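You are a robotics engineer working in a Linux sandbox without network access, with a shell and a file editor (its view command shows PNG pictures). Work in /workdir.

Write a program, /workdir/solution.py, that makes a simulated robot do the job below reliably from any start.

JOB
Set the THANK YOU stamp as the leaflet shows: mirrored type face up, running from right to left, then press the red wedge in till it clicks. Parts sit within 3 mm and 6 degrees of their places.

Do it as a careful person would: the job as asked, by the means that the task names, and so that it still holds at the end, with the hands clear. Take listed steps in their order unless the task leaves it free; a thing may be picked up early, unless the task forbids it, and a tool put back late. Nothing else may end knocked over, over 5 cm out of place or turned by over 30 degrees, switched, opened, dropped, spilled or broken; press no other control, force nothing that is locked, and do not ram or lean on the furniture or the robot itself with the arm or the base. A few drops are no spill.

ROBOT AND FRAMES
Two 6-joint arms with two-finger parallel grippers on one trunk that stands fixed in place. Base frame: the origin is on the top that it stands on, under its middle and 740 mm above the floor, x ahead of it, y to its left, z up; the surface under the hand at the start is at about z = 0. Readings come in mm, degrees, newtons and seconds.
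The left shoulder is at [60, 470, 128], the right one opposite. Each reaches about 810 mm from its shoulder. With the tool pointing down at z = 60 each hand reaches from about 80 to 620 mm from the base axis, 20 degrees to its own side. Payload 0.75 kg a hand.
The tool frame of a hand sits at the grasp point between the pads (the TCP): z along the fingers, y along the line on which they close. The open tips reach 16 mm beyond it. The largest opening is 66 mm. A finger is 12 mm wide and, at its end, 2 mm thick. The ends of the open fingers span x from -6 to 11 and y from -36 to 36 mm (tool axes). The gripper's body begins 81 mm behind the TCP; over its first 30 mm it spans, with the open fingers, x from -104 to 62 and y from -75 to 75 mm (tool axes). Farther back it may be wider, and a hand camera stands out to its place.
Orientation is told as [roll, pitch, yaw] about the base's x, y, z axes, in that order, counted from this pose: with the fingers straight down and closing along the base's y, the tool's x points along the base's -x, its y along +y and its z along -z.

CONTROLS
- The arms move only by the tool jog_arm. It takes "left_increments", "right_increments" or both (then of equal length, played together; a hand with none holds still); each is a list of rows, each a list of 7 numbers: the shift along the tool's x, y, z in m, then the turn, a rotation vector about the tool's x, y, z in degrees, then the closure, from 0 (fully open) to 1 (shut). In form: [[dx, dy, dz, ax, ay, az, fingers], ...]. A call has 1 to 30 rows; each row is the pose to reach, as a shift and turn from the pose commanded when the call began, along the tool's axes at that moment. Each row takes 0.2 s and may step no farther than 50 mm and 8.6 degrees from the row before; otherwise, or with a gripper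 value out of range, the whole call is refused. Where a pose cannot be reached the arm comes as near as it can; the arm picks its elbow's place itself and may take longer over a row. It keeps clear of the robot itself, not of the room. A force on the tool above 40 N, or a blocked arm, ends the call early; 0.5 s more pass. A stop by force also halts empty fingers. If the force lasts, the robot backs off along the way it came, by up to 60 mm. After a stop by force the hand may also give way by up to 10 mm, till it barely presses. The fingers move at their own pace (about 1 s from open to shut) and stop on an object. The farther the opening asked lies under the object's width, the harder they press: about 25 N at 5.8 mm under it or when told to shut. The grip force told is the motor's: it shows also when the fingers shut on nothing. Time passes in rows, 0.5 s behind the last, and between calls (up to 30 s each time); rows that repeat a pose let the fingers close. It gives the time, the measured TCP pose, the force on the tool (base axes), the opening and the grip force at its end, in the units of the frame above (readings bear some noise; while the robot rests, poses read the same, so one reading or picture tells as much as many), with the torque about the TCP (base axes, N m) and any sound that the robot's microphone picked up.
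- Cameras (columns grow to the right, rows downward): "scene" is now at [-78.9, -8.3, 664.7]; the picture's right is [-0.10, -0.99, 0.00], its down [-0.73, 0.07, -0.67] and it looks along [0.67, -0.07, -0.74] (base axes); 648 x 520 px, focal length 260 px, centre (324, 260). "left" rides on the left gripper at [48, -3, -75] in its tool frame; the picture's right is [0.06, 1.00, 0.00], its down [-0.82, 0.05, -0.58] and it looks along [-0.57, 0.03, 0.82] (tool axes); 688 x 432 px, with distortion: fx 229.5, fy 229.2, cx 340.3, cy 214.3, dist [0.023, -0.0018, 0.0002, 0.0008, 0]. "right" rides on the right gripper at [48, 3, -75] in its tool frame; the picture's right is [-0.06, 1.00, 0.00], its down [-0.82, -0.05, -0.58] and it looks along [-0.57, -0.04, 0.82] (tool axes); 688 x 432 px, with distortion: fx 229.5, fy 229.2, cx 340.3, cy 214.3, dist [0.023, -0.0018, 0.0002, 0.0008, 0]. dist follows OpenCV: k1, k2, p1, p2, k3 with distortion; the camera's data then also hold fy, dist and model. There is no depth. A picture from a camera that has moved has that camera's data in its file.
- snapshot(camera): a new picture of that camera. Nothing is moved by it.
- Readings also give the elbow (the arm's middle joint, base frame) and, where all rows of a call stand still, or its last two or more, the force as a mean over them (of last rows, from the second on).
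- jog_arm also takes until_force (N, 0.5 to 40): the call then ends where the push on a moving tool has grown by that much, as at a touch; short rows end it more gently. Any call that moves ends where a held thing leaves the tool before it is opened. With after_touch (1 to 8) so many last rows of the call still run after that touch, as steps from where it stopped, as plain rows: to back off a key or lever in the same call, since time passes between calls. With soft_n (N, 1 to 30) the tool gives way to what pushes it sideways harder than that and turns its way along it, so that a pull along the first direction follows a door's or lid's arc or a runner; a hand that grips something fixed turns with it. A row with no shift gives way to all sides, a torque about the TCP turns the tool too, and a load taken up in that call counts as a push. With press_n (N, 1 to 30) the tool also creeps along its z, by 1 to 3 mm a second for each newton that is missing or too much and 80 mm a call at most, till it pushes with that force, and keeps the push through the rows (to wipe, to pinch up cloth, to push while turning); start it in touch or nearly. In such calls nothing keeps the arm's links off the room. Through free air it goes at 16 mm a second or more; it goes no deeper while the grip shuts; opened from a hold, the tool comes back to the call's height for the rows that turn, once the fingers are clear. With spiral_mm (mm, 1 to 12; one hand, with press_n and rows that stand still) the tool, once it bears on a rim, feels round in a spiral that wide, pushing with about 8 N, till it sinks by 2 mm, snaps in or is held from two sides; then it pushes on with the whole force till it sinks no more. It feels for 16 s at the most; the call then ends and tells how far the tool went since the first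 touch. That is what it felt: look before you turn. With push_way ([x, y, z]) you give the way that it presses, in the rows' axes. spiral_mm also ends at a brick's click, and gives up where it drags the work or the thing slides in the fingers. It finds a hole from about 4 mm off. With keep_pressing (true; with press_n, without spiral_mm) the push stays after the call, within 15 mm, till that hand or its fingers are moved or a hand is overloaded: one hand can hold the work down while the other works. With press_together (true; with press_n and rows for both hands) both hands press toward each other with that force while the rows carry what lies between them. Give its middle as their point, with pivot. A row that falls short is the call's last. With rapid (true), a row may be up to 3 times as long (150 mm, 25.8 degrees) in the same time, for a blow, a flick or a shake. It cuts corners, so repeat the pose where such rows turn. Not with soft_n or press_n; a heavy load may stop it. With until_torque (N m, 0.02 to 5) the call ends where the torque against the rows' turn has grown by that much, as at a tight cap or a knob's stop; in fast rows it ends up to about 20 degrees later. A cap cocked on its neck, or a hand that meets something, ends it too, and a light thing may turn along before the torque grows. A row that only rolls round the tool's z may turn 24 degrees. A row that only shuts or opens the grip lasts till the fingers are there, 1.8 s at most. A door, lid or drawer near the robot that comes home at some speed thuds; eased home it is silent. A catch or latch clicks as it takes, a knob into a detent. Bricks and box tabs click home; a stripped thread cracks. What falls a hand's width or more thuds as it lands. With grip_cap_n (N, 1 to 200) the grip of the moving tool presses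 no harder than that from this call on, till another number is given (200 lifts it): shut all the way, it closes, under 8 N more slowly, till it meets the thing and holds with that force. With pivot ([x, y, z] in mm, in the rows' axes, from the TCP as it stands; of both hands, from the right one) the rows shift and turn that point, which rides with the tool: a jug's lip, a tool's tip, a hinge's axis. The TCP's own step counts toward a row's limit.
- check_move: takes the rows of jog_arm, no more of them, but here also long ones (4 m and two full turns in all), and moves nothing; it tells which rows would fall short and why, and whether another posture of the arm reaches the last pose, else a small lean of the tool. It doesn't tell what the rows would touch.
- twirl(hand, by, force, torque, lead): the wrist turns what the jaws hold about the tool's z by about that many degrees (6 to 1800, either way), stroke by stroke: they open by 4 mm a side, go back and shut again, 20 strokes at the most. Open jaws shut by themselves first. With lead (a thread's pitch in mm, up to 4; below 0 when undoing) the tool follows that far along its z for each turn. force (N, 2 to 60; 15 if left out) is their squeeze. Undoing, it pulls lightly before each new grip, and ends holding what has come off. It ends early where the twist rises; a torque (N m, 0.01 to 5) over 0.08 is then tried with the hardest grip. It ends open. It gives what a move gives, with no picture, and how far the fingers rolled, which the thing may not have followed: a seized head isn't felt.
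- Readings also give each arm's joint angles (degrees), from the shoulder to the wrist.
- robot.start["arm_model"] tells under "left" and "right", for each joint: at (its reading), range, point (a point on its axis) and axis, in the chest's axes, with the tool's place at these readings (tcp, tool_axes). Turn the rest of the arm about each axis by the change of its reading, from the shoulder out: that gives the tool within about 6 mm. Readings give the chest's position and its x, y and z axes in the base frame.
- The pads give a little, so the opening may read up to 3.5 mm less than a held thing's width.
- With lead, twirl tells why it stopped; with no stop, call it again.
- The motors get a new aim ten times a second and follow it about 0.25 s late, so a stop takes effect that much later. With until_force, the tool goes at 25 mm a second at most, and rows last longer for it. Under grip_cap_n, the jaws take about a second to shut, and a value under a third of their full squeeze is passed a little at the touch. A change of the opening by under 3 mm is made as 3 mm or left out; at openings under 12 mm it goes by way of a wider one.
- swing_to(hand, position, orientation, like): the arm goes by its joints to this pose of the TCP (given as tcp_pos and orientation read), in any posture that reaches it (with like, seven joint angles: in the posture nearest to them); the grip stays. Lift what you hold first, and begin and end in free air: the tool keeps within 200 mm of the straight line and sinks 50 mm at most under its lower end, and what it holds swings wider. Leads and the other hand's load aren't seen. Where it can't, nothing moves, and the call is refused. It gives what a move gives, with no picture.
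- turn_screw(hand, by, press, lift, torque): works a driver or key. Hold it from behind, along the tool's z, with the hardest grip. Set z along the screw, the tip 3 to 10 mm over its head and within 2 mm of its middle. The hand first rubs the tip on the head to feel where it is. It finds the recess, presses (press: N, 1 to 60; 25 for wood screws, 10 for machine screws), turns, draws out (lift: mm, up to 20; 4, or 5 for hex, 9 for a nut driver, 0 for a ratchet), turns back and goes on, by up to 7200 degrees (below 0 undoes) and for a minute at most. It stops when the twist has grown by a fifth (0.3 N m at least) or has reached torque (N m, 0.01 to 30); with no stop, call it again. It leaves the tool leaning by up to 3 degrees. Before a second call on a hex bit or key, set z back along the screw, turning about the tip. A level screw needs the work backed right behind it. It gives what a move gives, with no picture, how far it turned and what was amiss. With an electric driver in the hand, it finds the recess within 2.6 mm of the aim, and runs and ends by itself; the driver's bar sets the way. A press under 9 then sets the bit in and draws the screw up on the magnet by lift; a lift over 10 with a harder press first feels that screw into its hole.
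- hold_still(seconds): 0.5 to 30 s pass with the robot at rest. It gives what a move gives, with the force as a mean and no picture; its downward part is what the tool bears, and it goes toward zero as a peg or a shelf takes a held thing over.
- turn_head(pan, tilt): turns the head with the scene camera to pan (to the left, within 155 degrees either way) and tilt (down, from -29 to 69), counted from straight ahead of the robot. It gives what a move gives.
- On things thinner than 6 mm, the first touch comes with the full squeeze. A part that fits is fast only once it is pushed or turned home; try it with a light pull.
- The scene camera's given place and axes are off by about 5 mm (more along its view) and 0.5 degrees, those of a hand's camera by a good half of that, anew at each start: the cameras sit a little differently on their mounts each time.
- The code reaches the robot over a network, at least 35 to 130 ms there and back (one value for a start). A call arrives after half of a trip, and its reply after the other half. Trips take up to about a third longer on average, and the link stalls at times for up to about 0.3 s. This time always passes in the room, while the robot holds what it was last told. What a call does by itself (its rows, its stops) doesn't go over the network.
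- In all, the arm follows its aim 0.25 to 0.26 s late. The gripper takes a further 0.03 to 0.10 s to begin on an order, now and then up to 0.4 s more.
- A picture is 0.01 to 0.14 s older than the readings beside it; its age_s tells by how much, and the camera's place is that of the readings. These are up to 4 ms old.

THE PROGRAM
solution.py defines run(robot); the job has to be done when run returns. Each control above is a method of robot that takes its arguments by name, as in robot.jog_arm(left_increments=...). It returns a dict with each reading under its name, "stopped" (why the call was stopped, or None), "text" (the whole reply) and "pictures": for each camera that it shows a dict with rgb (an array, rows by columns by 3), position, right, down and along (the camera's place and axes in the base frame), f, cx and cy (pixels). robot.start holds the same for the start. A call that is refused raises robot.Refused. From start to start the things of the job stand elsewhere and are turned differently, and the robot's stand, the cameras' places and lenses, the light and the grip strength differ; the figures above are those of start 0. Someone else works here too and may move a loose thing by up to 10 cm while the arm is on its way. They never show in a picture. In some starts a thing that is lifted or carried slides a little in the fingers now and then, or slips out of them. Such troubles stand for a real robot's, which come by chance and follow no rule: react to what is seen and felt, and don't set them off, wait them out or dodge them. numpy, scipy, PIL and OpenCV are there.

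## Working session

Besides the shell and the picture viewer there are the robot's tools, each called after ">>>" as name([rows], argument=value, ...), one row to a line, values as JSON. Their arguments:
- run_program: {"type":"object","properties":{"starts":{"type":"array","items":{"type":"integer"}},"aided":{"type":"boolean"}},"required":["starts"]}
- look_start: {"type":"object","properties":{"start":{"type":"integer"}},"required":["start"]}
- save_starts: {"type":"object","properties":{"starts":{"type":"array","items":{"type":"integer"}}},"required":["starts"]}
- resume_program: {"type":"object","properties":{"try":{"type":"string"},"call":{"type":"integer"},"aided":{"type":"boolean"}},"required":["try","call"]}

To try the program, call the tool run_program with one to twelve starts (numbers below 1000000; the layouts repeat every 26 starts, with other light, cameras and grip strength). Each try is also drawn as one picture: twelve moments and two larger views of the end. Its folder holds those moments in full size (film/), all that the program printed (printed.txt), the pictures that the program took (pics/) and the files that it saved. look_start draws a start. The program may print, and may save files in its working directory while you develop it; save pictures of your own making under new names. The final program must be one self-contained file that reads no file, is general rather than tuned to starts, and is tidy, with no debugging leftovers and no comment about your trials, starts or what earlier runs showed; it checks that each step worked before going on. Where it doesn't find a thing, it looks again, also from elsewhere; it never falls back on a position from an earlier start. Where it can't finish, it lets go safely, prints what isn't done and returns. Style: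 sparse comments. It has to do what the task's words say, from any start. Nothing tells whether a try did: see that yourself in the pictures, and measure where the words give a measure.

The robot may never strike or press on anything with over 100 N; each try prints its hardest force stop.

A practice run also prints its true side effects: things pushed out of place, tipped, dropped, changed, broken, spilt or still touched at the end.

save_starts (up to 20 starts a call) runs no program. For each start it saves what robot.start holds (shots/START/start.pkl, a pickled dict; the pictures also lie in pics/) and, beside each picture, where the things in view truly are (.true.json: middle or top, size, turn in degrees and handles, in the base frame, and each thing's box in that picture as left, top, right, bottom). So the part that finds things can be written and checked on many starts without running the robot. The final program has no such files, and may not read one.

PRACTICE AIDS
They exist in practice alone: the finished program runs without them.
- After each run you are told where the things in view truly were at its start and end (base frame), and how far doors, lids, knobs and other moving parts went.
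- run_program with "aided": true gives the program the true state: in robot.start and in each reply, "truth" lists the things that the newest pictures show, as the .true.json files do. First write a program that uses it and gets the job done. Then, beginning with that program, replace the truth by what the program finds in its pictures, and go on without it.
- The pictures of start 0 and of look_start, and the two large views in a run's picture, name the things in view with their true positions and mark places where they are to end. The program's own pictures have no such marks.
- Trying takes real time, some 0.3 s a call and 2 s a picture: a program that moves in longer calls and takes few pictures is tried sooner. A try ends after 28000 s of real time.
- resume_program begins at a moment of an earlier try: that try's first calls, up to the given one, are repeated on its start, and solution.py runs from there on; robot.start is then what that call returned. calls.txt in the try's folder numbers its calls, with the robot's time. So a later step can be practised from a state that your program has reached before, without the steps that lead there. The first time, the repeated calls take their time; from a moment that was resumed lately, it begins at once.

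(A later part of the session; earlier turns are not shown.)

>>> run_program(starts=[1012,1013,1014,1015,1016,1017,1018,1019,1020,1021,1022,1023])

```text
start 1012: the program ran to its end; ended at 531 s after 342 calls; force stops 0; side effects: none; picture: runs/035_start1012/film.png
truly, at the start (base frame, mm): letter t block middle [376.0, 167.0, 20.0], turned -149.0 degrees; letter h block middle [349.0, -316.0, 12.0], turned -118.0 degrees; letter a block middle [304.0, -241.0, 20.0], turned 87.0 degrees; letter n block middle [194.0, 255.0, 10.0], turned 155.0 degrees; letter k block middle [380.0, -315.0, 9.0], turned 63.0 degrees; heart block middle [337.0, 324.0, 12.0], turned -113.0 degrees; letter y block middle [440.0, 231.0, 12.0], turned -98.0 degrees; letter o block middle [407.0, 350.0, 12.0], turned -109.0 degrees; letter u block middle [359.0, -136.0, 20.0], turned -91.0 degrees; locking wedge middle [318.0, -199.0, 15.0], turned 151.0 degrees; letter l block middle [357.0, -206.0, 20.0], turned -87.0 degrees; stamp holder middle [302.0, 7.0, 19.0], turned -90.0 degrees; letter e block middle [277.0, 220.0, 20.0], turned -95.0 degrees; type board middle [317.0, 7.0, 8.0], turned -90.0 degrees; leaflet middle [571.0, 115.0, 133.0], turned -91.0 degrees
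truly, at the end (base frame, mm): letter t block middle [302.0, -78.0, 32.0], turned -90.0 degrees; letter h block middle [302.0, -60.0, 32.0], turned 90.0 degrees; letter a block middle [302.0, -41.0, 32.0], turned -90.0 degrees; letter n block middle [302.0, -22.0, 32.0], turned 90.0 degrees; letter k block middle [302.0, -4.0, 32.0], turned -90.0 degrees; heart block middle [302.0, 16.0, 32.0], turned -90.0 degrees; letter y block middle [302.0, 35.0, 32.0], turned -90.0 degrees; letter o block middle [302.0, 54.0, 32.0], turned -90.0 degrees; letter u block middle [302.0, 74.0, 32.0], turned -90.0 degrees; locking wedge middle [302.0, 91.0, 31.0], turned -90.0 degrees; letter e block middle [277.0, 220.0, 20.0], turned -95.0 degrees; letter l block middle [357.0, -206.0, 20.0], turned -87.0 degrees; stamp holder middle [302.0, 7.0, 19.0], turned -90.0 degrees; type board middle [317.0, 7.0, 8.0], turned -90.0 degrees
The type is set and the wedge has clicked in.

start 1013: the program ran to its end; ended at 613 s after 355 calls; force stops 0; side effects: none; picture: runs/035_start1013/film.png
truly, at the start (base frame, mm): letter t block middle [404.0, 351.0, 12.0], turned 82.0 degrees; letter h block middle [376.0, -245.0, 20.0], turned 109.0 degrees; letter a block middle [357.0, -322.0, 12.0], turned 67.0 degrees; letter n block middle [245.0, 160.0, 20.0], turned 89.0 degrees; letter k block middle [212.0, -301.0, 12.0], turned 30.0 degrees; heart block middle [380.0, 273.0, 20.0], turned 24.0 degrees; letter y block middle [308.0, 260.0, 20.0], turned 145.0 degrees; letter o block middle [264.0, 354.0, 12.0], turned 78.0 degrees; letter u block middle [207.0, -201.0, 16.0], turned 58.0 degrees; locking wedge middle [319.0, -181.0, 15.0], turned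 5.0 degrees; stamp holder middle [302.0, 7.0, 19.0], turned -90.0 degrees; letter e block middle [277.0, 220.0, 20.0], turned -95.0 degrees; letter l block middle [357.0, -206.0, 20.0], turned -87.0 degrees; type board middle [317.0, 7.0, 8.0], turned -90.0 degrees; leaflet middle [563.0, -89.0, 133.0], turned -95.0 degrees
truly, at the end (base frame, mm): letter t block middle [302.0, -78.0, 32.0], turned -90.0 degrees; letter h block middle [302.0, -60.0, 32.0], turned 90.0 degrees; letter a block middle [302.0, -41.0, 32.0], turned -90.0 degrees; letter n block middle [302.0, -22.0, 32.0], turned 90.0 degrees; letter k block middle [302.0, -4.0, 32.0], turned -90.0 degrees; heart block middle [302.0, 16.0, 32.0], turned -90.0 degrees; letter y block middle [302.0, 35.0, 32.0], turned -90.0 degrees; letter o block middle [303.0, 54.0, 32.0], turned 90.0 degrees; letter u block middle [302.0, 73.0, 32.0], turned -90.0 degrees; locking wedge middle [302.0, 91.0, 31.0], turned -90.0 degrees; letter e block middle [277.0, 220.0, 20.0], turned -95.0 degrees; letter l block middle [357.0, -206.0, 20.0], turned -87.0 degrees; stamp holder middle [302.0, 7.0, 19.0], turned -90.0 degrees
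The type is set and the wedge has clicked in.

start 1014: the program ran to its end; ended at 585 s after 373 calls; force stops 0; side effects: none; picture: runs/035_start1014/film.png
truly, at the start (base frame, mm): letter t block middle [264.0, 289.0, 12.0], turned 19.0 degrees; letter h block middle [351.0, -359.0, 16.0], turned -151.0 degrees; letter a block middle [242.0, -234.0, 20.0], turned -10.0 degrees; letter n block middle [431.0, 142.0, 12.0], turned -61.0 degrees; letter k block middle [256.0, -374.0, 9.0], turned -40.0 degrees; heart block middle [445.0, 196.0, 12.0], turned 73.0 degrees; letter y block middle [259.0, 122.0, 20.0], turned -50.0 degrees; letter o block middle [343.0, 291.0, 12.0], turned 140.0 degrees; letter u block middle [294.0, -270.0, 20.0], turned 86.0 degrees; locking wedge middle [206.0, -279.0, 7.0], turned 173.0 degrees; stamp holder middle [302.0, -43.0, 19.0], turned -90.0 degrees; type board middle [317.0, -43.0, 8.0], turned -90.0 degrees; letter e block middle [277.0, 170.0, 20.0], turned -95.0 degrees; letter l block middle [357.0, -256.0, 20.0], turned -87.0 degrees; leaflet middle [571.0, -59.0, 133.0], turned -88.0 degrees
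truly, at the end (base frame, mm): letter t block middle [301.0, -127.0, 32.0], turned -90.0 degrees; letter h block middle [302.0, -109.0, 32.0], turned -90.0 degrees; letter a block middle [302.0, -90.0, 32.0], turned -90.0 degrees; letter n block middle [302.0, -72.0, 32.0], turned -90.0 degrees; letter k block middle [302.0, -54.0, 32.0], turned -90.0 degrees; heart block middle [302.0, -34.0, 32.0], turned -90.0 degrees; letter y block middle [302.0, -14.0, 32.0], turned -90.0 degrees; letter o block middle [302.0, 4.0, 32.0], turned 90.0 degrees; letter u block middle [302.0, 24.0, 32.0], turned -90.0 degrees; locking wedge middle [302.0, 42.0, 31.0], turned -89.0 degrees; letter l block middle [357.0, -256.0, 20.0], turned -87.0 degrees; letter e block middle [277.0, 170.0, 20.0], turned -95.0 degrees; stamp holder middle [302.0, -43.0, 19.0], turned -90.0 degrees; type board middle [317.0, -43.0, 8.0], turned -90.0 degrees
The type is set and the wedge has clicked in.

start 1015: the program ran to its end; ended at 455 s after 302 calls; force stops 0; side effects: none; picture: runs/035_start1015/film.png
truly, at the start (base frame, mm): letter t block middle [241.0, 272.0, 16.0], turned 165.0 degrees; letter h block middle [190.0, -310.0, 20.0], turned 19.0 degrees; letter a block middle [217.0, -196.0, 20.0], turned -180.0 degrees; letter n block middle [207.0, 163.0, 20.0], turned 32.0 degrees; letter k block middle [241.0, -370.0, 12.0], turned -107.0 degrees; heart block middle [282.0, 242.0, 12.0], turned -65.0 degrees; letter y block middle [291.0, 122.0, 12.0], turned 162.0 degrees; letter o block middle [155.0, 299.0, 12.0], turned -82.0 degrees; letter u block middle [142.0, -254.0, 20.0], turned 125.0 degrees; locking wedge middle [102.0, -262.0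, 15.0], turned 144.0 degrees; leaflet middle [426.0, -9.0, 133.0], turned -92.0 degrees; stamp holder middle [152.0, -43.0, 19.0], turned -90.0 degrees; type board middle [167.0, -43.0, 8.0], turned -90.0 degrees; letter e block middle [127.0, 170.0, 20.0], turned -95.0 degrees; letter l block middle [207.0, -256.0, 20.0], turned -87.0 degrees
truly, at the end (base frame, mm): letter t block middle [152.0, -128.0, 32.0], turned -90.0 degrees; letter h block middle [152.0, -110.0, 32.0], turned 90.0 degrees; letter a block middle [152.0, -91.0, 32.0], turned -90.0 degrees; letter n block middle [152.0, -72.0, 32.0], turned 90.0 degrees; letter k block middle [152.0, -54.0, 32.0], turned -90.0 degrees; heart block middle [152.0, -35.0, 32.0], turned -90.0 degrees; letter y block middle [153.0, -15.0, 32.0], turned -90.0 degrees; letter o block middle [152.0, 3.0, 32.0], turned -90.0 degrees; letter u block middle [153.0, 23.0, 32.0], turned -90.0 degrees; locking wedge middle [152.0, 41.0, 31.0], turned -90.0 degrees; letter l block middle [207.0, -256.0, 20.0], turned -87.0 degrees; letter e block middle [127.0, 170.0, 20.0], turned -95.0 degrees; stamp holder middle [152.0, -44.0, 19.0], turned -90.0 degrees; type board middle [167.0, -43.0, 8.0], turned -90.0 degrees
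The type is set and the wedge has clicked in.

start 1016: the program ran to its end; ended at 527 s after 339 calls; force stops 0; side effects: none; picture: runs/035_start1016/film.png
truly, at the start (base frame, mm): letter t block middle [289.0, 215.0, 20.0], turned -11.0 degrees; letter h block middle [257.0, -273.0, 12.0], turned 180.0 degrees; letter a block middle [163.0, -265.0, 12.0], turned -38.0 degrees; letter n block middle [386.0, 240.0, 12.0], turned -42.0 degrees; letter k block middle [294.0, -209.0, 20.0], turned -36.0 degrees; heart block middle [364.0, 392.0, 12.0], turned -99.0 degrees; letter y block middle [212.0, 382.0, 12.0], turned -7.0 degrees; letter o block middle [156.0, 288.0, 16.0], turned 82.0 degrees; letter u block middle [300.0, -269.0, 12.0], turned -167.0 degrees; locking wedge middle [161.0, -142.0, 7.0], turned -175.0 degrees; leaflet middle [530.0, 94.0, 133.0], turned -95.0 degrees; stamp holder middle [252.0, 57.0, 19.0], turned -90.0 degrees; type board middle [267.0, 57.0, 8.0], turned -90.0 degrees; letter l block middle [307.0, -156.0, 20.0], turned -87.0 degrees; letter e block middle [227.0, 270.0, 20.0], turned -95.0 degrees
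truly, at the end (base frame, mm): letter t block middle [253.0, -28.0, 32.0], turned -90.0 degrees; letter h block middle [252.0, -10.0, 32.0], turned -90.0 degrees; letter a block middle [252.0, 9.0, 32.0], turned -90.0 degrees; letter n block middle [253.0, 28.0, 32.0], turned -90.0 degrees; letter k block middle [253.0, 46.0, 32.0], turned -90.0 degrees; heart block middle [253.0, 66.0, 32.0], turned -90.0 degrees; letter y block middle [253.0, 85.0, 32.0], turned -90.0 degrees; letter o block middle [253.0, 104.0, 32.0], turned -90.0 degrees; letter u block middle [253.0, 123.0, 32.0], turned -90.0 degrees; locking wedge middle [253.0, 141.0, 31.0], turned 90.0 degrees; letter e block middle [227.0, 270.0, 20.0], turned -95.0 degrees; letter l block middle [307.0, -156.0, 20.0], turned -87.0 degrees; stamp holder middle [252.0, 56.0, 19.0], turned -90.0 degrees; type board middle [267.0, 57.0, 8.0], turned -90.0 degrees; leaflet middle [530.0, 94.0, 133.0], turned -95.0 degrees
The type is set and the wedge has clicked in.

start 1017: the program ran to its end; ended at 568 s after 366 calls; force stops 0; side effects: none; picture: runs/035_start1017/film.png
truly, at the start (base frame, mm): letter t block middle [155.0, 356.0, 12.0], turned -118.0 degrees; letter h block middle [231.0, -241.0, 20.0], turned -114.0 degrees; letter a block middle [49.0, -277.0, 9.0], turned -69.0 degrees; letter n block middle [293.0, 312.0, 12.0], turned 150.0 degrees; letter k block middle [48.0, -234.0, 9.0], turned 36.0 degrees; heart block middle [57.0, 204.0, 16.0], turned 172.0 degrees; letter y block middle [218.0, 280.0, 20.0], turned -139.0 degrees; letter o block middle [278.0, 216.0, 12.0], turned 152.0 degrees; letter u block middle [189.0, -248.0, 20.0], turned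 54.0 degrees; locking wedge middle [166.0, -183.0, 15.0], turned 12.0 degrees; leaflet middle [430.0, 127.0, 133.0], turned -87.0 degrees; letter l block middle [207.0, -206.0, 20.0], turned -87.0 degrees; stamp holder middle [152.0, 7.0, 19.0], turned -90.0 degrees; type board middle [167.0, 7.0, 8.0], turned -90.0 degrees; letter e block middle [127.0, 220.0, 20.0], turned -95.0 degrees
truly, at the end (base frame, mm): letter t block middle [152.0, -78.0, 32.0], turned -90.0 degrees; letter h block middle [152.0, -60.0, 32.0], turned -90.0 degrees; letter a block middle [152.0, -41.0, 32.0], turned -90.0 degrees; letter n block middle [152.0, -22.0, 32.0], turned 90.0 degrees; letter k block middle [152.0, -4.0, 32.0], turned -90.0 degrees; heart block middle [152.0, 16.0, 32.0], turned -90.0 degrees; letter y block middle [152.0, 35.0, 32.0], turned -90.0 degrees; letter o block middle [152.0, 53.0, 32.0], turned -90.0 degrees; letter u block middle [152.0, 73.0, 32.0], turned -90.0 degrees; locking wedge middle [152.0, 91.0, 31.0], turned -90.0 degrees; letter l block middle [207.0, -206.0, 20.0], turned -87.0 degrees; letter e block middle [127.0, 220.0, 20.0], turned -95.0 degrees; leaflet middle [430.0, 127.0, 133.0], turned -87.0 degrees
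The type is set and the wedge has clicked in.

start 1018: the program ran to its end; ended at 525 s after 322 calls; force stops 0; side effects: none; picture: runs/035_start1018/film.png
truly, at the start (base frame, mm): letter t block middle [232.0, 229.0, 20.0], turned -178.0 degrees; letter h block middle [190.0, -105.0, 20.0], turned 111.0 degrees; letter a block middle [150.0, -112.0, 20.0], turned -17.0 degrees; letter n block middle [174.0, 389.0, 12.0], turned 126.0 degrees; letter k block middle [215.0, -195.0, 20.0], turned -27.0 degrees; heart block middle [335.0, 214.0, 12.0], turned -61.0 degrees; letter y block middle [324.0, 312.0, 16.0], turned -49.0 degrees; letter o block middle [289.0, 400.0, 12.0], turned -120.0 degrees; letter u block middle [146.0, -209.0, 20.0], turned -134.0 degrees; locking wedge middle [199.0, -268.0, 7.0], turned -110.0 degrees; letter l block middle [257.0, -156.0, 20.0], turned -87.0 degrees; leaflet middle [470.0, 2.0, 133.0], turned -90.0 degrees; letter e block middle [177.0, 270.0, 20.0], turned -95.0 degrees; stamp holder middle [202.0, 57.0, 19.0], turned -90.0 degrees; type board middle [217.0, 57.0, 8.0], turned -90.0 degrees
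truly, at the end (base frame, mm): letter t block middle [202.0, -27.0, 32.0], turned -90.0 degrees; letter h block middle [201.0, -9.0, 32.0], turned 90.0 degrees; letter a block middle [201.0, 10.0, 32.0], turned -90.0 degrees; letter n block middle [202.0, 28.0, 32.0], turned -90.0 degrees; letter k block middle [201.0, 46.0, 32.0], turned -90.0 degrees; heart block middle [202.0, 66.0, 32.0], turned -90.0 degrees; letter y block middle [202.0, 85.0, 32.0], turned -90.0 degrees; letter o block middle [202.0, 104.0, 32.0], turned -90.0 degrees; letter u block middle [202.0, 124.0, 32.0], turned -90.0 degrees; locking wedge middle [202.0, 142.0, 31.0], turned -90.0 degrees; letter e block middle [176.0, 270.0, 20.0], turned -95.0 degrees; letter l block middle [257.0, -156.0, 20.0], turned -87.0 degrees; stamp holder middle [202.0, 57.0, 19.0], turned -90.0 degrees; type board middle [217.0, 57.0, 8.0], turned -90.0 degrees
The type is set and the wedge has clicked in.

start 1019: the program ran to its end; ended at 657 s after 361 calls; force stops 0; side effects: none; picture: runs/035_start1019/film.png
truly, at the start (base frame, mm): letter t block middle [255.0, 299.0, 12.0], turned -110.0 degrees; letter h block middle [220.0, -311.0, 20.0], turned -21.0 degrees; letter a block middle [201.0, -214.0, 20.0], turned 19.0 degrees; letter n block middle [327.0, 306.0, 12.0], turned -6.0 degrees; letter k block middle [180.0, -261.0, 20.0], turned -46.0 degrees; heart block middle [107.0, 186.0, 16.0], turned 144.0 degrees; letter y block middle [246.0, 217.0, 20.0], turned -38.0 degrees; letter o block middle [345.0, 163.0, 12.0], turned -42.0 degrees; letter u block middle [249.0, -218.0, 20.0], turned -152.0 degrees; locking wedge middle [127.0, -364.0,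 7.0], turned 21.0 degrees; leaflet middle [468.0, -142.0, 133.0], turned -93.0 degrees; letter l block middle [257.0, -256.0, 20.0], turned -87.0 degrees; letter e block middle [177.0, 170.0, 20.0], turned -95.0 degrees; stamp holder middle [202.0, -43.0, 19.0], turned -90.0 degrees; type board middle [217.0, -43.0, 8.0], turned -90.0 degrees
truly, at the end (base frame, mm): letter t block middle [202.0, -127.0, 32.0], turned -90.0 degrees; letter h block middle [202.0, -110.0, 32.0], turned 90.0 degrees; letter a block middle [201.0, -91.0, 32.0], turned -90.0 degrees; letter n block middle [202.0, -72.0, 32.0], turned -90.0 degrees; letter k block middle [202.0, -54.0, 32.0], turned -90.0 degrees; heart block middle [202.0, -34.0, 32.0], turned -90.0 degrees; letter y block middle [202.0, -15.0, 32.0], turned -90.0 degrees; letter o block middle [202.0, 4.0, 32.0], turned -90.0 degrees; letter u block middle [202.0, 24.0, 32.0], turned -90.0 degrees; locking wedge middle [202.0, 42.0, 31.0], turned -90.0 degrees; letter l block middle [257.0, -256.0, 20.0], turned -87.0 degrees; letter e block middle [177.0, 170.0, 20.0], turned -95.0 degrees; leaflet middle [468.0, -142.0, 133.0], turned -93.0 degrees; stamp holder middle [202.0, -43.0, 19.0], turned -90.0 degrees; type board middle [217.0, -43.0, 8.0], turned -90.0 degrees
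The type is set and the wedge has clicked in.

start 1020: the program ran to its end; ended at 474 s after 322 calls; force stops 0; side effects: none; picture: runs/035_start1020/film.png
truly, at the start (base frame, mm): letter t block middle [191.0, 213.0, 20.0], turned -71.0 degrees; letter h block middle [207.0, -304.0, 20.0], turned -96.0 degrees; letter a block middle [203.0, -372.0, 12.0], turned 107.0 degrees; letter n block middle [150.0, 223.0, 20.0], turned -162.0 degrees; letter k block middle [257.0, -368.0, 12.0], turned 35.0 degrees; heart block middle [215.0, 274.0, 16.0], turned -24.0 degrees; letter y block middle [274.0, 270.0, 12.0], turned 148.0 degrees; letter o block middle [162.0, 301.0, 12.0], turned 170.0 degrees; letter u block middle [207.0, -208.0, 20.0], turned -85.0 degrees; locking wedge middle [58.0, -275.0, 7.0], turned -152.0 degrees; leaflet middle [429.0, -136.0, 133.0], turned -91.0 degrees; stamp holder middle [152.0, -43.0, 19.0], turned -90.0 degrees; type board middle [167.0, -43.0, 8.0], turned -90.0 degrees; letter e block middle [127.0, 170.0, 20.0], turned -95.0 degrees; letter l block middle [207.0, -256.0, 20.0], turned -87.0 degrees
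truly, at the end (base frame, mm): letter t block middle [152.0, -129.0, 32.0], turned -90.0 degrees; letter h block middle [152.0, -111.0, 32.0], turned -90.0 degrees; letter a block middle [152.0, -92.0, 32.0], turned -90.0 degrees; letter n block middle [152.0, -74.0, 32.0], turned -90.0 degrees; letter k block middle [152.0, -55.0, 32.0], turned -90.0 degrees; heart block middle [152.0, -36.0, 32.0], turned -90.0 degrees; letter y block middle [153.0, -17.0, 32.0], turned -90.0 degrees; letter o block middle [152.0, 2.0, 32.0], turned 90.0 degrees; letter u block middle [152.0, 22.0, 32.0], turned -90.0 degrees; locking wedge middle [152.0, 40.0, 31.0], turned -90.0 degrees; letter l block middle [207.0, -257.0, 20.0], turned -87.0 degrees; letter e block middle [127.0, 169.0, 20.0], turned -95.0 degrees; leaflet middle [429.0, -136.0, 133.0], turned -91.0 degrees; stamp holder middle [152.0, -45.0, 19.0], turned -90.0 degrees; type board middle [167.0, -44.0, 8.0], turned -90.0 degrees
The type is set and the wedge has clicked in.

start 1021: the program ran to its end; ended at 450 s after 292 calls; force stops 0; side effects: none; picture: runs/035_start1021/film.png
truly, at the start (base frame, mm): letter t block middle [322.0, 298.0, 12.0], turned 22.0 degrees; letter h block middle [307.0, -304.0, 20.0], turned -96.0 degrees; letter a block middle [201.0, -266.0, 20.0], turned -97.0 degrees; letter n block middle [253.0, 270.0, 12.0], turned -94.0 degrees; letter k block middle [203.0, -357.0, 12.0], turned -106.0 degrees; heart block middle [259.0, 217.0, 20.0], turned -77.0 degrees; letter y block middle [390.0, 247.0, 12.0], turned 115.0 degrees; letter o block middle [157.0, 185.0, 12.0], turned 91.0 degrees; letter u block middle [292.0, -221.0,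 20.0], turned -161.0 degrees; locking wedge middle [212.0, -197.0, 15.0], turned 62.0 degrees; leaflet middle [477.0, -21.0, 133.0], turned -89.0 degrees; letter l block middle [307.0, -256.0, 20.0], turned -87.0 degrees; letter e block middle [227.0, 170.0, 20.0], turned -95.0 degrees; stamp holder middle [252.0, -43.0, 19.0], turned -90.0 degrees; type board middle [267.0, -43.0, 8.0], turned -90.0 degrees
truly, at the end (base frame, mm): letter t block middle [252.0, -128.0, 32.0], turned -90.0 degrees; letter h block middle [252.0, -110.0, 32.0], turned -90.0 degrees; letter a block middle [252.0, -91.0, 32.0], turned -90.0 degrees; letter n block middle [252.0, -72.0, 32.0], turned -90.0 degrees; letter k block middle [252.0, -54.0, 32.0], turned -90.0 degrees; heart block middle [252.0, -34.0, 32.0], turned -90.0 degrees; letter y block middle [252.0, -15.0, 32.0], turned -90.0 degrees; letter o block middle [252.0, 4.0, 32.0], turned 90.0 degrees; letter u block middle [252.0, 23.0, 32.0], turned -90.0 degrees; locking wedge middle [252.0, 41.0, 31.0], turned -90.0 degrees; letter l block middle [307.0, -256.0, 20.0], turned -87.0 degrees; letter e block middle [227.0, 170.0, 20.0], turned -95.0 degrees; stamp holder middle [252.0, -43.0, 19.0], turned -90.0 degrees; type board middle [267.0, -43.0, 8.0], turned -90.0 degrees
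The type is set and the wedge has clicked in.

start 1022: the program ran to its end; ended at 437 s after 278 calls; force stops 0; side effects: none; picture: runs/035_start1022/film.png
truly, at the start (base frame, mm): letter t block middle [263.0, 337.0, 12.0], turned -48.0 degrees; letter h block middle [105.0, -249.0, 20.0], turned -101.0 degrees; letter a block middle [213.0, -319.0, 12.0], turned -104.0 degrees; letter n block middle [122.0, 186.0, 20.0], turned 87.0 degrees; letter k block middle [99.0, -139.0, 20.0], turned -74.0 degrees; heart block middle [159.0, 267.0, 20.0], turned 168.0 degrees; letter y block middle [192.0, 346.0, 12.0], turned -48.0 degrees; letter o block middle [297.0, 268.0, 12.0], turned 83.0 degrees; letter u block middle [165.0, -190.0, 20.0], turned 3.0 degrees; locking wedge middle [168.0, -265.0, 15.0], turned 135.0 degrees; leaflet middle [427.0, 15.0, 133.0], turned -80.0 degrees; letter l block middle [207.0, -206.0, 20.0], turned -87.0 degrees; letter e block middle [127.0, 220.0, 20.0], turned -95.0 degrees; stamp holder middle [152.0, 7.0, 19.0], turned -90.0 degrees; type board middle [167.0, 7.0, 8.0], turned -90.0 degrees
truly, at the end (base frame, mm): letter t block middle [152.0, -78.0, 32.0], turned -90.0 degrees; letter h block middle [152.0, -60.0, 32.0], turned -90.0 degrees; letter a block middle [152.0, -41.0, 32.0], turned -90.0 degrees; letter n block middle [152.0, -22.0, 32.0], turned 90.0 degrees; letter k block middle [152.0, -4.0, 32.0], turned -90.0 degrees; heart block middle [152.0, 16.0, 32.0], turned -90.0 degrees; letter y block middle [152.0, 35.0, 32.0], turned -90.0 degrees; letter o block middle [152.0, 54.0, 32.0], turned 90.0 degrees; letter u block middle [152.0, 73.0, 32.0], turned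 -90.0 degrees; locking wedge middle [152.0, 91.0, 31.0], turned -90.0 degrees; letter l block middle [207.0, -206.0, 20.0], turned -87.0 degrees; letter e block middle [127.0, 220.0, 20.0], turned -95.0 degrees; leaflet middle [427.0, 15.0, 133.0], turned -80.0 degrees; stamp holder middle [152.0, 7.0, 19.0], turned -90.0 degrees
The type is set and the wedge has clicked in.

start 1023: the program ran to its end; ended at 478 s after 319 calls; force stops 0; side effects: none; picture: runs/035_start1023/film.png
truly, at the start (base frame, mm): letter t block middle [148.0, 277.0, 20.0], turned 161.0 degrees; letter h block middle [247.0, -319.0, 12.0], turned -170.0 degrees; letter a block middle [200.0, -139.0, 20.0], turned 104.0 degrees; letter n block middle [174.0, 167.0, 20.0], turned -77.0 degrees; letter k block middle [47.0, -160.0, 9.0], turned -152.0 degrees; heart block middle [289.0, 197.0, 12.0], turned 90.0 degrees; letter y block middle [209.0, 271.0, 20.0], turned 45.0 degrees; letter o block middle [185.0, 341.0, 12.0], turned 28.0 degrees; letter u block middle [89.0, -321.0, 12.0], turned -13.0 degrees; locking wedge middle [159.0, -221.0, 15.0], turned -95.0 degrees; leaflet middle [411.0, -50.0, 133.0], turned -89.0 degrees; letter l block middle [207.0, -206.0, 20.0], turned -87.0 degrees; stamp holder middle [152.0, 7.0, 19.0], turned -90.0 degrees; type board middle [167.0, 7.0, 8.0], turned -90.0 degrees; letter e block middle [127.0, 220.0, 20.0], turned -95.0 degrees
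truly, at the end (base frame, mm): letter t block middle [152.0, -77.0, 32.0], turned -90.0 degrees; letter h block middle [152.0, -59.0, 32.0], turned -90.0 degrees; letter a block middle [152.0, -40.0, 32.0], turned -90.0 degrees; letter n block middle [152.0, -21.0, 32.0], turned -90.0 degrees; letter k block middle [152.0, -3.0, 32.0], turned -90.0 degrees; heart block middle [152.0, 17.0, 32.0], turned -90.0 degrees; letter y block middle [152.0, 36.0, 32.0], turned -90.0 degrees; letter o block middle [152.0, 55.0, 32.0], turned 90.0 degrees; letter u block middle [152.0, 75.0, 32.0], turned -90.0 degrees; locking wedge middle [152.0, 92.0, 31.0], turned 90.0 degrees; letter l block middle [207.0, -206.0, 20.0], turned -87.0 degrees; letter e block middle [127.0, 220.0, 20.0], turned -95.0 degrees; leaflet middle [411.0, -50.0, 133.0], turned -89.0 degrees; stamp holder middle [152.0, 7.0, 19.0], turned -90.0 degrees
The type is set and the wedge has clicked in.
```

>>> run_program(starts=[1024,1025,52004,52016,52018,52025])

```text
start 1024: the program ran to its end; ended at 452 s after 292 calls; force stops 0; side effects: none; picture: runs/036_start1024/film.png
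truly, at the start (base frame, mm): letter t block middle [289.0, 209.0, 20.0], turned 27.0 degrees; letter h block middle [277.0, -157.0, 20.0], turned 72.0 degrees; letter a block middle [299.0, -315.0, 9.0], turned 102.0 degrees; letter n block middle [296.0, 355.0, 12.0], turned 168.0 degrees; letter k block middle [214.0, -154.0, 20.0], turned 173.0 degrees; heart block middle [242.0, 351.0, 12.0], turned -114.0 degrees; letter y block middle [209.0, 258.0, 20.0], turned 137.0 degrees; letter o block middle [328.0, 307.0, 12.0], turned 85.0 degrees; letter u block middle [168.0, -167.0, 20.0], turned -177.0 degrees; locking wedge middle [197.0, -220.0, 15.0], turned -73.0 degrees; letter l block middle [257.0, -206.0, 20.0], turned -87.0 degrees; leaflet middle [473.0, -95.0, 133.0], turned -98.0 degrees; stamp holder middle [202.0, 7.0, 19.0], turned -90.0 degrees; type board middle [217.0, 7.0, 8.0], turned -90.0 degrees; letter e block middle [177.0, 220.0, 20.0], turned -95.0 degrees
truly, at the end (base frame, mm): letter t block middle [202.0, -78.0, 32.0], turned -90.0 degrees; letter h block middle [202.0, -60.0, 32.0], turned 90.0 degrees; letter a block middle [202.0, -41.0, 32.0], turned -90.0 degrees; letter n block middle [202.0, -22.0, 32.0], turned 90.0 degrees; letter k block middle [202.0, -4.0, 32.0], turned -90.0 degrees; heart block middle [202.0, 15.0, 32.0], turned -90.0 degrees; letter y block middle [202.0, 35.0, 32.0], turned -90.0 degrees; letter o block middle [202.0, 53.0, 32.0], turned 90.0 degrees; letter u block middle [202.0, 74.0, 32.0], turned -90.0 degrees; locking wedge middle [202.0, 91.0, 31.0], turned -90.0 degrees; letter e block middle [177.0, 220.0, 20.0], turned -95.0 degrees; letter l block middle [257.0, -206.0, 20.0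], turned -87.0 degrees; leaflet middle [473.0, -95.0, 133.0], turned -98.0 degrees; stamp holder middle [202.0, 6.0, 19.0], turned -90.0 degrees; type board middle [217.0, 7.0, 8.0], turned -90.0 degrees
The type is set and the wedge has clicked in.

start 1025: the program ran to its end; ended at 541 s after 324 calls; force stops 0; side effects: none; picture: runs/036_start1025/film.png
truly, at the start (base frame, mm): letter t block middle [388.0, 214.0, 12.0], turned 81.0 degrees; letter h block middle [291.0, -271.0, 12.0], turned -173.0 degrees; letter a block middle [251.0, -190.0, 20.0], turned 113.0 degrees; letter n block middle [264.0, 229.0, 20.0], turned -31.0 degrees; letter k block middle [201.0, -188.0, 20.0], turned -16.0 degrees; heart block middle [213.0, 386.0, 11.0], turned 88.0 degrees; letter y block middle [308.0, 394.0, 12.0], turned 59.0 degrees; letter o block middle [258.0, 400.0, 12.0], turned -156.0 degrees; letter u block middle [163.0, -272.0, 12.0], turned 33.0 degrees; locking wedge middle [112.0, -125.0, 7.0], turned 36.0 degrees; letter l block middle [307.0, -156.0, 20.0], turned -87.0 degrees; stamp holder middle [252.0, 57.0, 19.0], turned -90.0 degrees; leaflet middle [522.0, 99.0, 133.0], turned -89.0 degrees; type board middle [267.0, 57.0, 8.0], turned -90.0 degrees; letter e block middle [227.0, 270.0, 20.0], turned -95.0 degrees
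truly, at the end (base frame, mm): letter t block middle [252.0, -28.0, 32.0], turned -90.0 degrees; letter h block middle [252.0, -10.0, 32.0], turned -90.0 degrees; letter a block middle [252.0, 9.0, 32.0], turned -90.0 degrees; letter n block middle [252.0, 28.0, 32.0], turned -90.0 degrees; letter k block middle [252.0, 46.0, 32.0], turned -90.0 degrees; heart block middle [252.0, 66.0, 32.0], turned -90.0 degrees; letter y block middle [252.0, 85.0, 32.0], turned -90.0 degrees; letter o block middle [252.0, 104.0, 32.0], turned 90.0 degrees; letter u block middle [251.0, 124.0, 32.0], turned -90.0 degrees; locking wedge middle [252.0, 141.0, 31.0], turned -90.0 degrees; letter e block middle [227.0, 270.0, 20.0], turned -95.0 degrees; letter l block middle [307.0, -156.0, 20.0], turned -87.0 degrees; stamp holder middle [252.0, 57.0, 19.0], turned -90.0 degrees; type board middle [267.0, 57.0, 8.0], turned -90.0 degrees; leaflet middle [522.0, 99.0, 133.0], turned -89.0 degrees
The type is set and the wedge has clicked in.

start 52004: the program ran to its end; ended at 531 s after 333 calls; force stops 0; side effects: none; picture: runs/036_start52004/film.png
truly, at the start (base frame, mm): letter t block middle [232.0, 229.0, 20.0], turned -178.0 degrees; letter h block middle [190.0, -105.0, 20.0], turned 111.0 degrees; letter a block middle [150.0, -112.0, 20.0], turned -17.0 degrees; letter n block middle [174.0, 389.0, 12.0], turned 126.0 degrees; letter k block middle [215.0, -195.0, 20.0], turned -27.0 degrees; heart block middle [335.0, 214.0, 12.0], turned -61.0 degrees; letter y block middle [324.0, 312.0, 16.0], turned -49.0 degrees; letter o block middle [289.0, 400.0, 12.0], turned -120.0 degrees; letter u block middle [146.0, -209.0, 20.0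], turned -134.0 degrees; locking wedge middle [199.0, -268.0, 7.0], turned -110.0 degrees; leaflet middle [470.0, 2.0, 133.0], turned -90.0 degrees; letter l block middle [257.0, -156.0, 20.0], turned -87.0 degrees; stamp holder middle [202.0, 57.0, 19.0], turned -90.0 degrees; type board middle [217.0, 57.0, 8.0], turned -90.0 degrees; letter e block middle [177.0, 270.0, 20.0], turned -95.0 degrees
truly, at the end (base frame, mm): letter t block middle [202.0, -28.0, 32.0], turned -90.0 degrees; letter h block middle [202.0, -10.0, 32.0], turned 90.0 degrees; letter a block middle [202.0, 9.0, 32.0], turned -90.0 degrees; letter n block middle [202.0, 28.0, 32.0], turned -90.0 degrees; letter k block middle [202.0, 46.0, 32.0], turned -90.0 degrees; heart block middle [202.0, 66.0, 32.0], turned -90.0 degrees; letter y block middle [202.0, 85.0, 32.0], turned -90.0 degrees; letter o block middle [202.0, 104.0, 32.0], turned -90.0 degrees; letter u block middle [202.0, 123.0, 32.0], turned -90.0 degrees; locking wedge middle [202.0, 141.0, 31.0], turned -90.0 degrees; letter e block middle [176.0, 270.0, 20.0], turned -95.0 degrees; letter l block middle [257.0, -157.0, 20.0], turned -85.0 degrees; stamp holder middle [202.0, 56.0, 19.0], turned -90.0 degrees; type board middle [217.0, 57.0, 8.0], turned -90.0 degrees
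The type is set and the wedge has clicked in.

start 52016: the program ran to its end; ended at 560 s after 337 calls; force stops 0; side effects: none; picture: runs/036_start52016/film.png
truly, at the start (base frame, mm): letter t block middle [304.0, 298.0, 20.0], turned 176.0 degrees; letter h block middle [218.0, -147.0, 20.0], turned -130.0 degrees; letter a block middle [244.0, -222.0, 20.0], turned -107.0 degrees; letter n block middle [296.0, 207.0, 20.0], turned 157.0 degrees; letter k block middle [267.0, -155.0, 20.0], turned -53.0 degrees; heart block middle [212.0, 394.0, 12.0], turned 119.0 degrees; letter y block middle [256.0, 398.0, 12.0], turned -82.0 degrees; letter o block middle [388.0, 291.0, 12.0], turned -56.0 degrees; letter u block middle [329.0, -282.0, 9.0], turned -139.0 degrees; locking wedge middle [181.0, -270.0, 7.0], turned 76.0 degrees; leaflet middle [513.0, 29.0, 133.0], turned -86.0 degrees; letter l block middle [307.0, -156.0, 20.0], turned -87.0 degrees; letter e block middle [227.0, 270.0, 20.0], turned -95.0 degrees; stamp holder middle [252.0, 57.0, 19.0], turned -90.0 degrees; type board middle [267.0, 57.0, 8.0], turned -90.0 degrees
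truly, at the end (base frame, mm): letter t block middle [253.0, -28.0, 32.0], turned -90.0 degrees; letter h block middle [253.0, -10.0, 32.0], turned -90.0 degrees; letter a block middle [253.0, 9.0, 32.0], turned -90.0 degrees; letter n block middle [253.0, 28.0, 32.0], turned -90.0 degrees; letter k block middle [252.0, 46.0, 32.0], turned -90.0 degrees; heart block middle [253.0, 66.0, 32.0], turned -90.0 degrees; letter y block middle [252.0, 85.0, 32.0], turned -90.0 degrees; letter o block middle [253.0, 104.0, 32.0], turned -90.0 degrees; letter u block middle [253.0, 124.0, 32.0], turned -90.0 degrees; locking wedge middle [252.0, 141.0, 31.0], turned 90.0 degrees; letter e block middle [227.0, 270.0, 20.0], turned -95.0 degrees; letter l block middle [307.0, -156.0, 20.0], turned -87.0 degrees; stamp holder middle [253.0, 57.0, 19.0], turned -90.0 degrees; type board middle [267.0, 57.0, 8.0], turned -90.0 degrees
The type is set and the wedge has clicked in.

start 52018: the program ran to its end; ended at 584 s after 357 calls; force stops 0; side effects: none; picture: runs/036_start52018/film.png
truly, at the start (base frame, mm): letter t block middle [148.0, 292.0, 12.0], turned 173.0 degrees; letter h block middle [57.0, -232.0, 12.0], turned 75.0 degrees; letter a block middle [220.0, -379.0, 9.0], turned 34.0 degrees; letter n block middle [176.0, 211.0, 20.0], turned -163.0 degrees; letter k block middle [127.0, -208.0, 20.0], turned -94.0 degrees; heart block middle [293.0, 304.0, 12.0], turned 105.0 degrees; letter y block middle [173.0, 123.0, 20.0], turned 151.0 degrees; letter o block middle [292.0, 217.0, 12.0], turned 93.0 degrees; letter u block middle [200.0, -306.0, 20.0], turned -140.0 degrees; locking wedge middle [116.0, -272.0, 15.0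], turned 88.0 degrees; leaflet middle [403.0, -42.0, 133.0], turned -92.0 degrees; stamp holder middle [152.0, -43.0, 19.0], turned -90.0 degrees; type board middle [167.0, -43.0, 8.0], turned -90.0 degrees; letter e block middle [127.0, 170.0, 20.0], turned -95.0 degrees; letter l block middle [207.0, -256.0, 20.0], turned -87.0 degrees
truly, at the end (base frame, mm): letter t block middle [152.0, -128.0, 32.0], turned -90.0 degrees; letter h block middle [152.0, -110.0, 32.0], turned 90.0 degrees; letter a block middle [152.0, -91.0, 32.0], turned -90.0 degrees; letter n block middle [152.0, -72.0, 32.0], turned -90.0 degrees; letter k block middle [152.0, -54.0, 32.0], turned -90.0 degrees; heart block middle [152.0, -35.0, 32.0], turned -90.0 degrees; letter y block middle [152.0, -15.0, 32.0], turned -90.0 degrees; letter o block middle [152.0, 3.0, 32.0], turned 90.0 degrees; letter u block middle [152.0, 23.0, 32.0], turned -90.0 degrees; locking wedge middle [152.0, 41.0, 31.0], turned -91.0 degrees; letter l block middle [207.0, -256.0, 20.0], turned -87.0 degrees; letter e block middle [127.0, 170.0, 20.0], turned -95.0 degrees; leaflet middle [403.0, -42.0, 133.0], turned -92.0 degrees; stamp holder middle [152.0, -44.0, 19.0], turned -90.0 degrees; type board middle [167.0, -43.0, 8.0], turned -90.0 degrees
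The type is set and the wedge has clicked in.

start 52025: the program ran to its end; ended at 461 s after 298 calls; force stops 0; side effects: none; picture: runs/036_start52025/film.png
truly, at the start (base frame, mm): letter t block middle [405.0, 351.0, 12.0], turned 82.0 degrees; letter h block middle [376.0, -245.0, 20.0], turned 109.0 degrees; letter a block middle [357.0, -322.0, 12.0], turned 67.0 degrees; letter n block middle [245.0, 160.0, 20.0], turned 89.0 degrees; letter k block middle [212.0, -301.0, 12.0], turned 30.0 degrees; heart block middle [380.0, 273.0, 20.0], turned 24.0 degrees; letter y block middle [308.0, 260.0, 20.0], turned 145.0 degrees; letter o block middle [264.0, 354.0, 12.0], turned 78.0 degrees; letter u block middle [207.0, -201.0, 16.0], turned 58.0 degrees; locking wedge middle [319.0, -181.0, 15.0], turned 5.0 degrees; stamp holder middle [302.0, 7.0, 19.0], turned -90.0 degrees; type board middle [317.0, 7.0, 8.0], turned -90.0 degrees; letter e block middle [277.0, 220.0, 20.0], turned -95.0 degrees; letter l block middle [357.0, -206.0, 20.0], turned -87.0 degrees; leaflet middle [563.0, -90.0, 133.0], turned -95.0 degrees
truly, at the end (base frame, mm): letter t block middle [302.0, -78.0, 32.0], turned -90.0 degrees; letter h block middle [302.0, -60.0, 32.0], turned 90.0 degrees; letter a block middle [302.0, -41.0, 32.0], turned -90.0 degrees; letter n block middle [302.0, -22.0, 32.0], turned 90.0 degrees; letter k block middle [302.0, -4.0, 32.0], turned -90.0 degrees; heart block middle [302.0, 16.0, 32.0], turned -90.0 degrees; letter y block middle [302.0, 35.0, 32.0], turned -90.0 degrees; letter o block middle [302.0, 53.0, 32.0], turned 90.0 degrees; letter u block middle [302.0, 73.0, 32.0], turned -90.0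 degrees; locking wedge middle [302.0, 91.0, 31.0], turned -90.0 degrees; letter e block middle [277.0, 220.0, 20.0], turned -95.0 degrees; letter l block middle [357.0, -206.0, 20.0], turned -87.0 degrees; stamp holder middle [302.0, 7.0, 19.0], turned -90.0 degrees
The type is set and the wedge has clicked in.
```

```bash
cd /workdir; for d in runs/03[456]_*; do echo -n "$(basename $d):$(grep -c swing_to $d/calls.txt) "; done; echo; python - <<'EOF'
import glob,cv2,os,numpy as np
ims=[]
for d in sorted(glob.glob('/workdir/runs/03[456]_*')):
    F=sorted(glob.glob(d+'/pics/*.png'),key=lambda f:int(os.path.basename(f).split('_')[0]))
    im=cv2.imread(F[-1])[120:432,220:470]
    cv2.putText(im,d.split('start')[1],(4,16),0,.6,(0,255,255),2); ims.append(im)
ims+=[0*ims[0]]*(-len(ims)%8)
cv2.imwrite('/tmp/w/ends.png',np.vstack([np.hstack(ims[i:i+8]) for i in range(0,len(ims),8)]))
print(len(ims))
EOF
```

```text
034_start1000:2 034_start1001:2 034_start1002:2 034_start1003:2 034_start1004:2 034_start1005:2 034_start1006:2 034_start1007:2 034_start1008:2 034_start1009:2 034_start1010:2 034_start1011:2 035_start1012:2 035_start1013:2 035_start1014:2 035_start1015:2 035_start1016:2 035_start1017:2 035_start1018:2 035_start1019:2 035_start1020:2 035_start1021:2 035_start1022:2 035_start1023:2 036_start1024:2 036_start1025:2 036_start52004:2 036_start52016:2 036_start52018:2 036_start52025:2 
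32
```

View /tmp/w/ends.png

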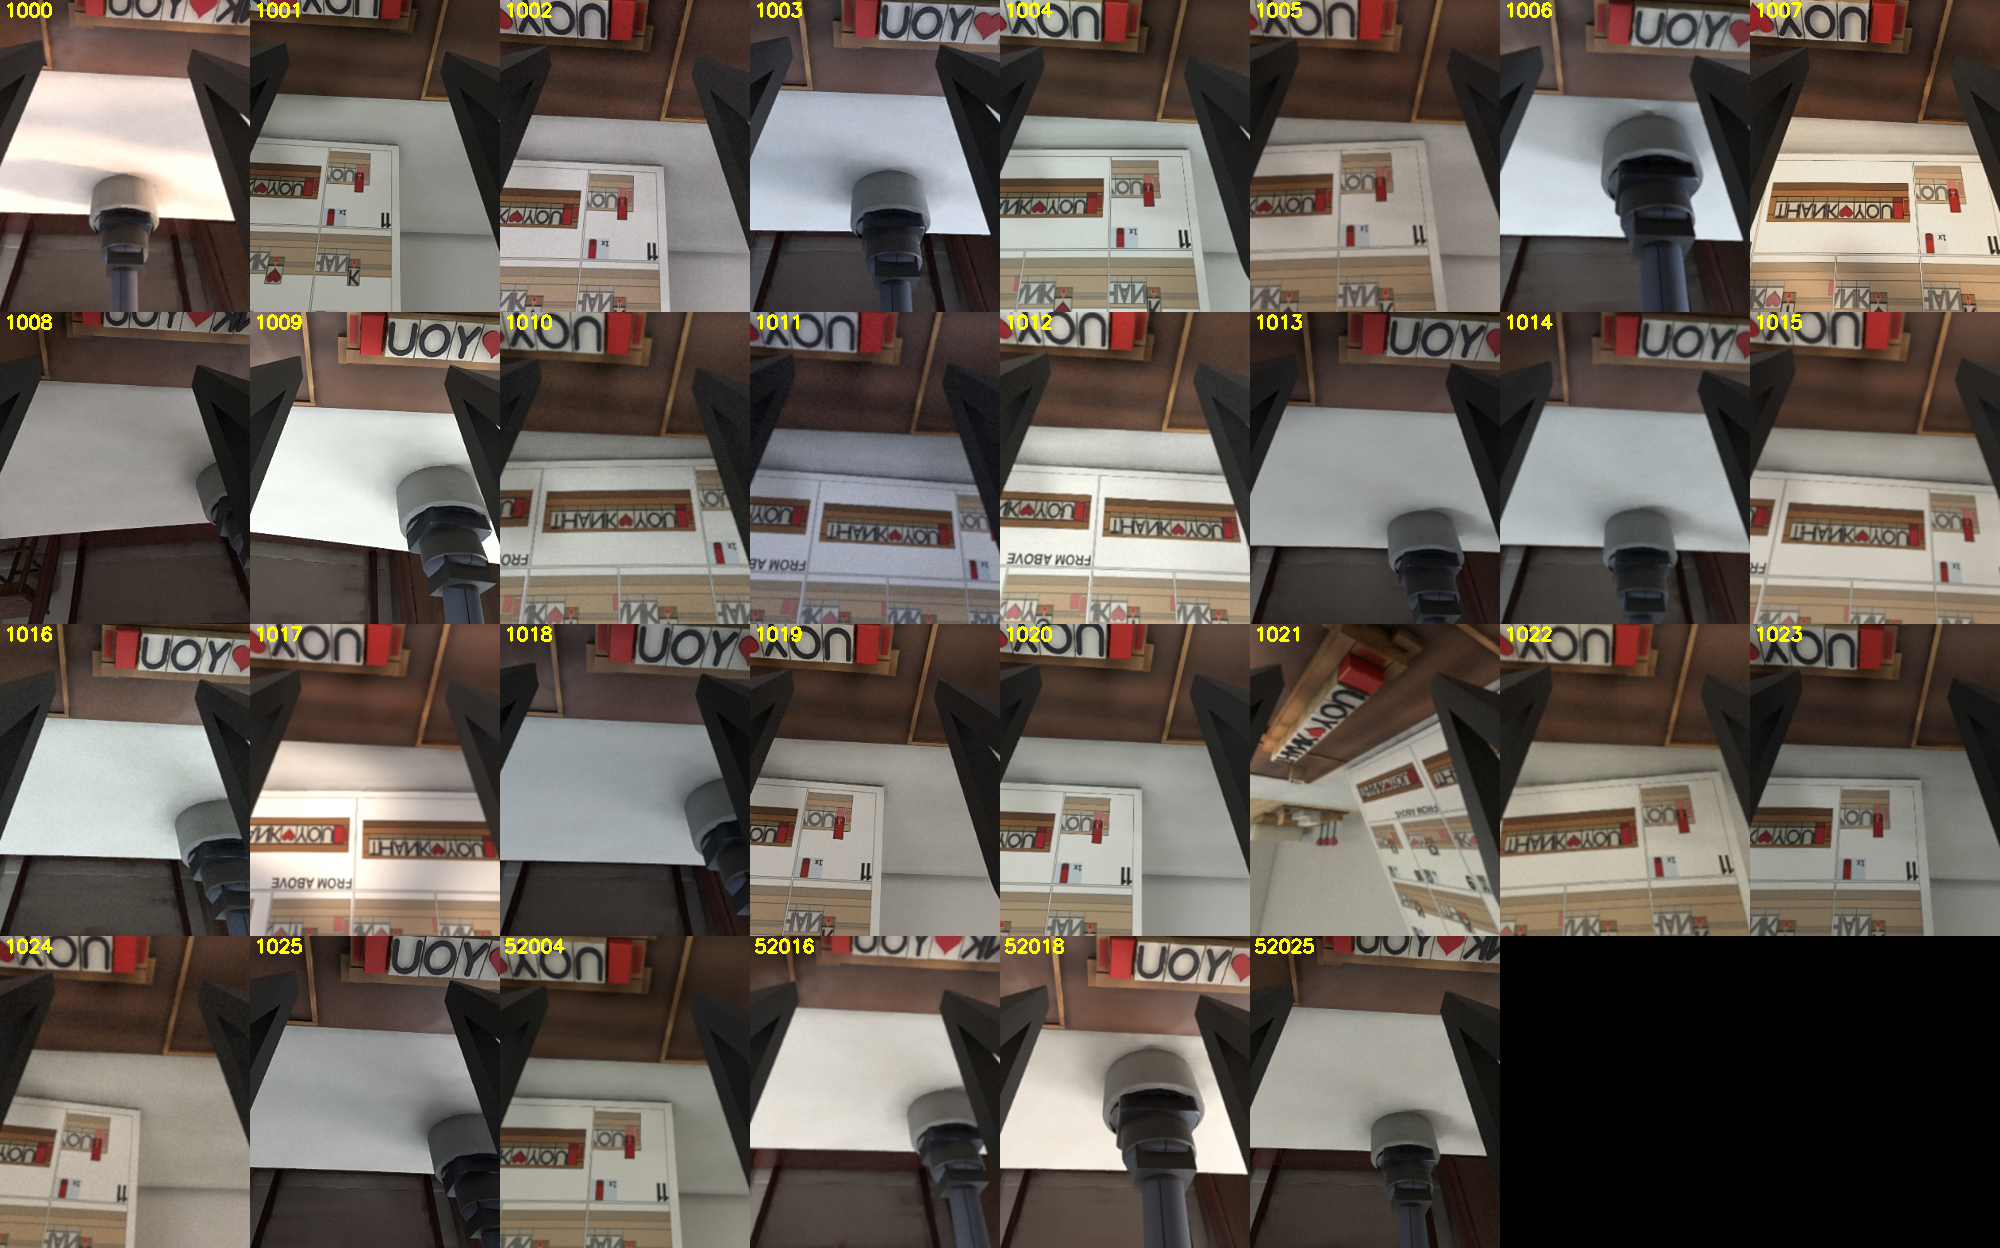

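```bash
cd /workdir; md5sum solution.py dev/final_v1.py runs/036_start1024/solution.py; cat runs/03[456]_*/printed.txt | sort | uniq -c; for d in runs/03[456]_*; do echo -n "$(basename $d | sed 's/.*start//'):$(grep -c check_move $d/calls.txt) "; done; echo
```

```text
68fb9b4efa058652e6f3fe092017e332  solution.py
68fb9b4efa058652e6f3fe092017e332  dev/final_v1.py
68fb9b4efa058652e6f3fe092017e332  runs/036_start1024/solution.py
     30 The type is set and the wedge has clicked in.
1000:12 1001:12 1002:15 1003:11 1004:14 1005:13 1006:14 1007:13 1008:13 1009:12 1010:12 1011:11 1012:15 1013:12 1014:15 1015:13 1016:15 1017:16 1018:14 1019:17 1020:14 1021:12 1022:11 1023:13 1024:12 1025:14 52004:14 52016:13 52018:16 52025:12 
```

```bash
cd /workdir; python - <<'EOF'
import glob,cv2,os,numpy as np
ims=[]
for d in sorted(glob.glob('/workdir/runs/03[456]_*')):
    F=sorted(glob.glob(d+'/pics/*.png'),key=lambda f:int(os.path.basename(f).split('_')[0]))
    im=cv2.resize(cv2.imread(F[-1])[40:270],None,fx=.7,fy=.7,interpolation=cv2.INTER_AREA)
    cv2.putText(im,d.split('start')[1],(4,16),0,.6,(0,255,255),2); ims.append(im)
ims+=[0*ims[0]]*(-len(ims)%4)
cv2.imwrite('/tmp/w/ends2.png',np.vstack([np.hstack(ims[i:i+4]) for i in range(0,len(ims),4)]))
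EOF
```

```text
(no output)
```

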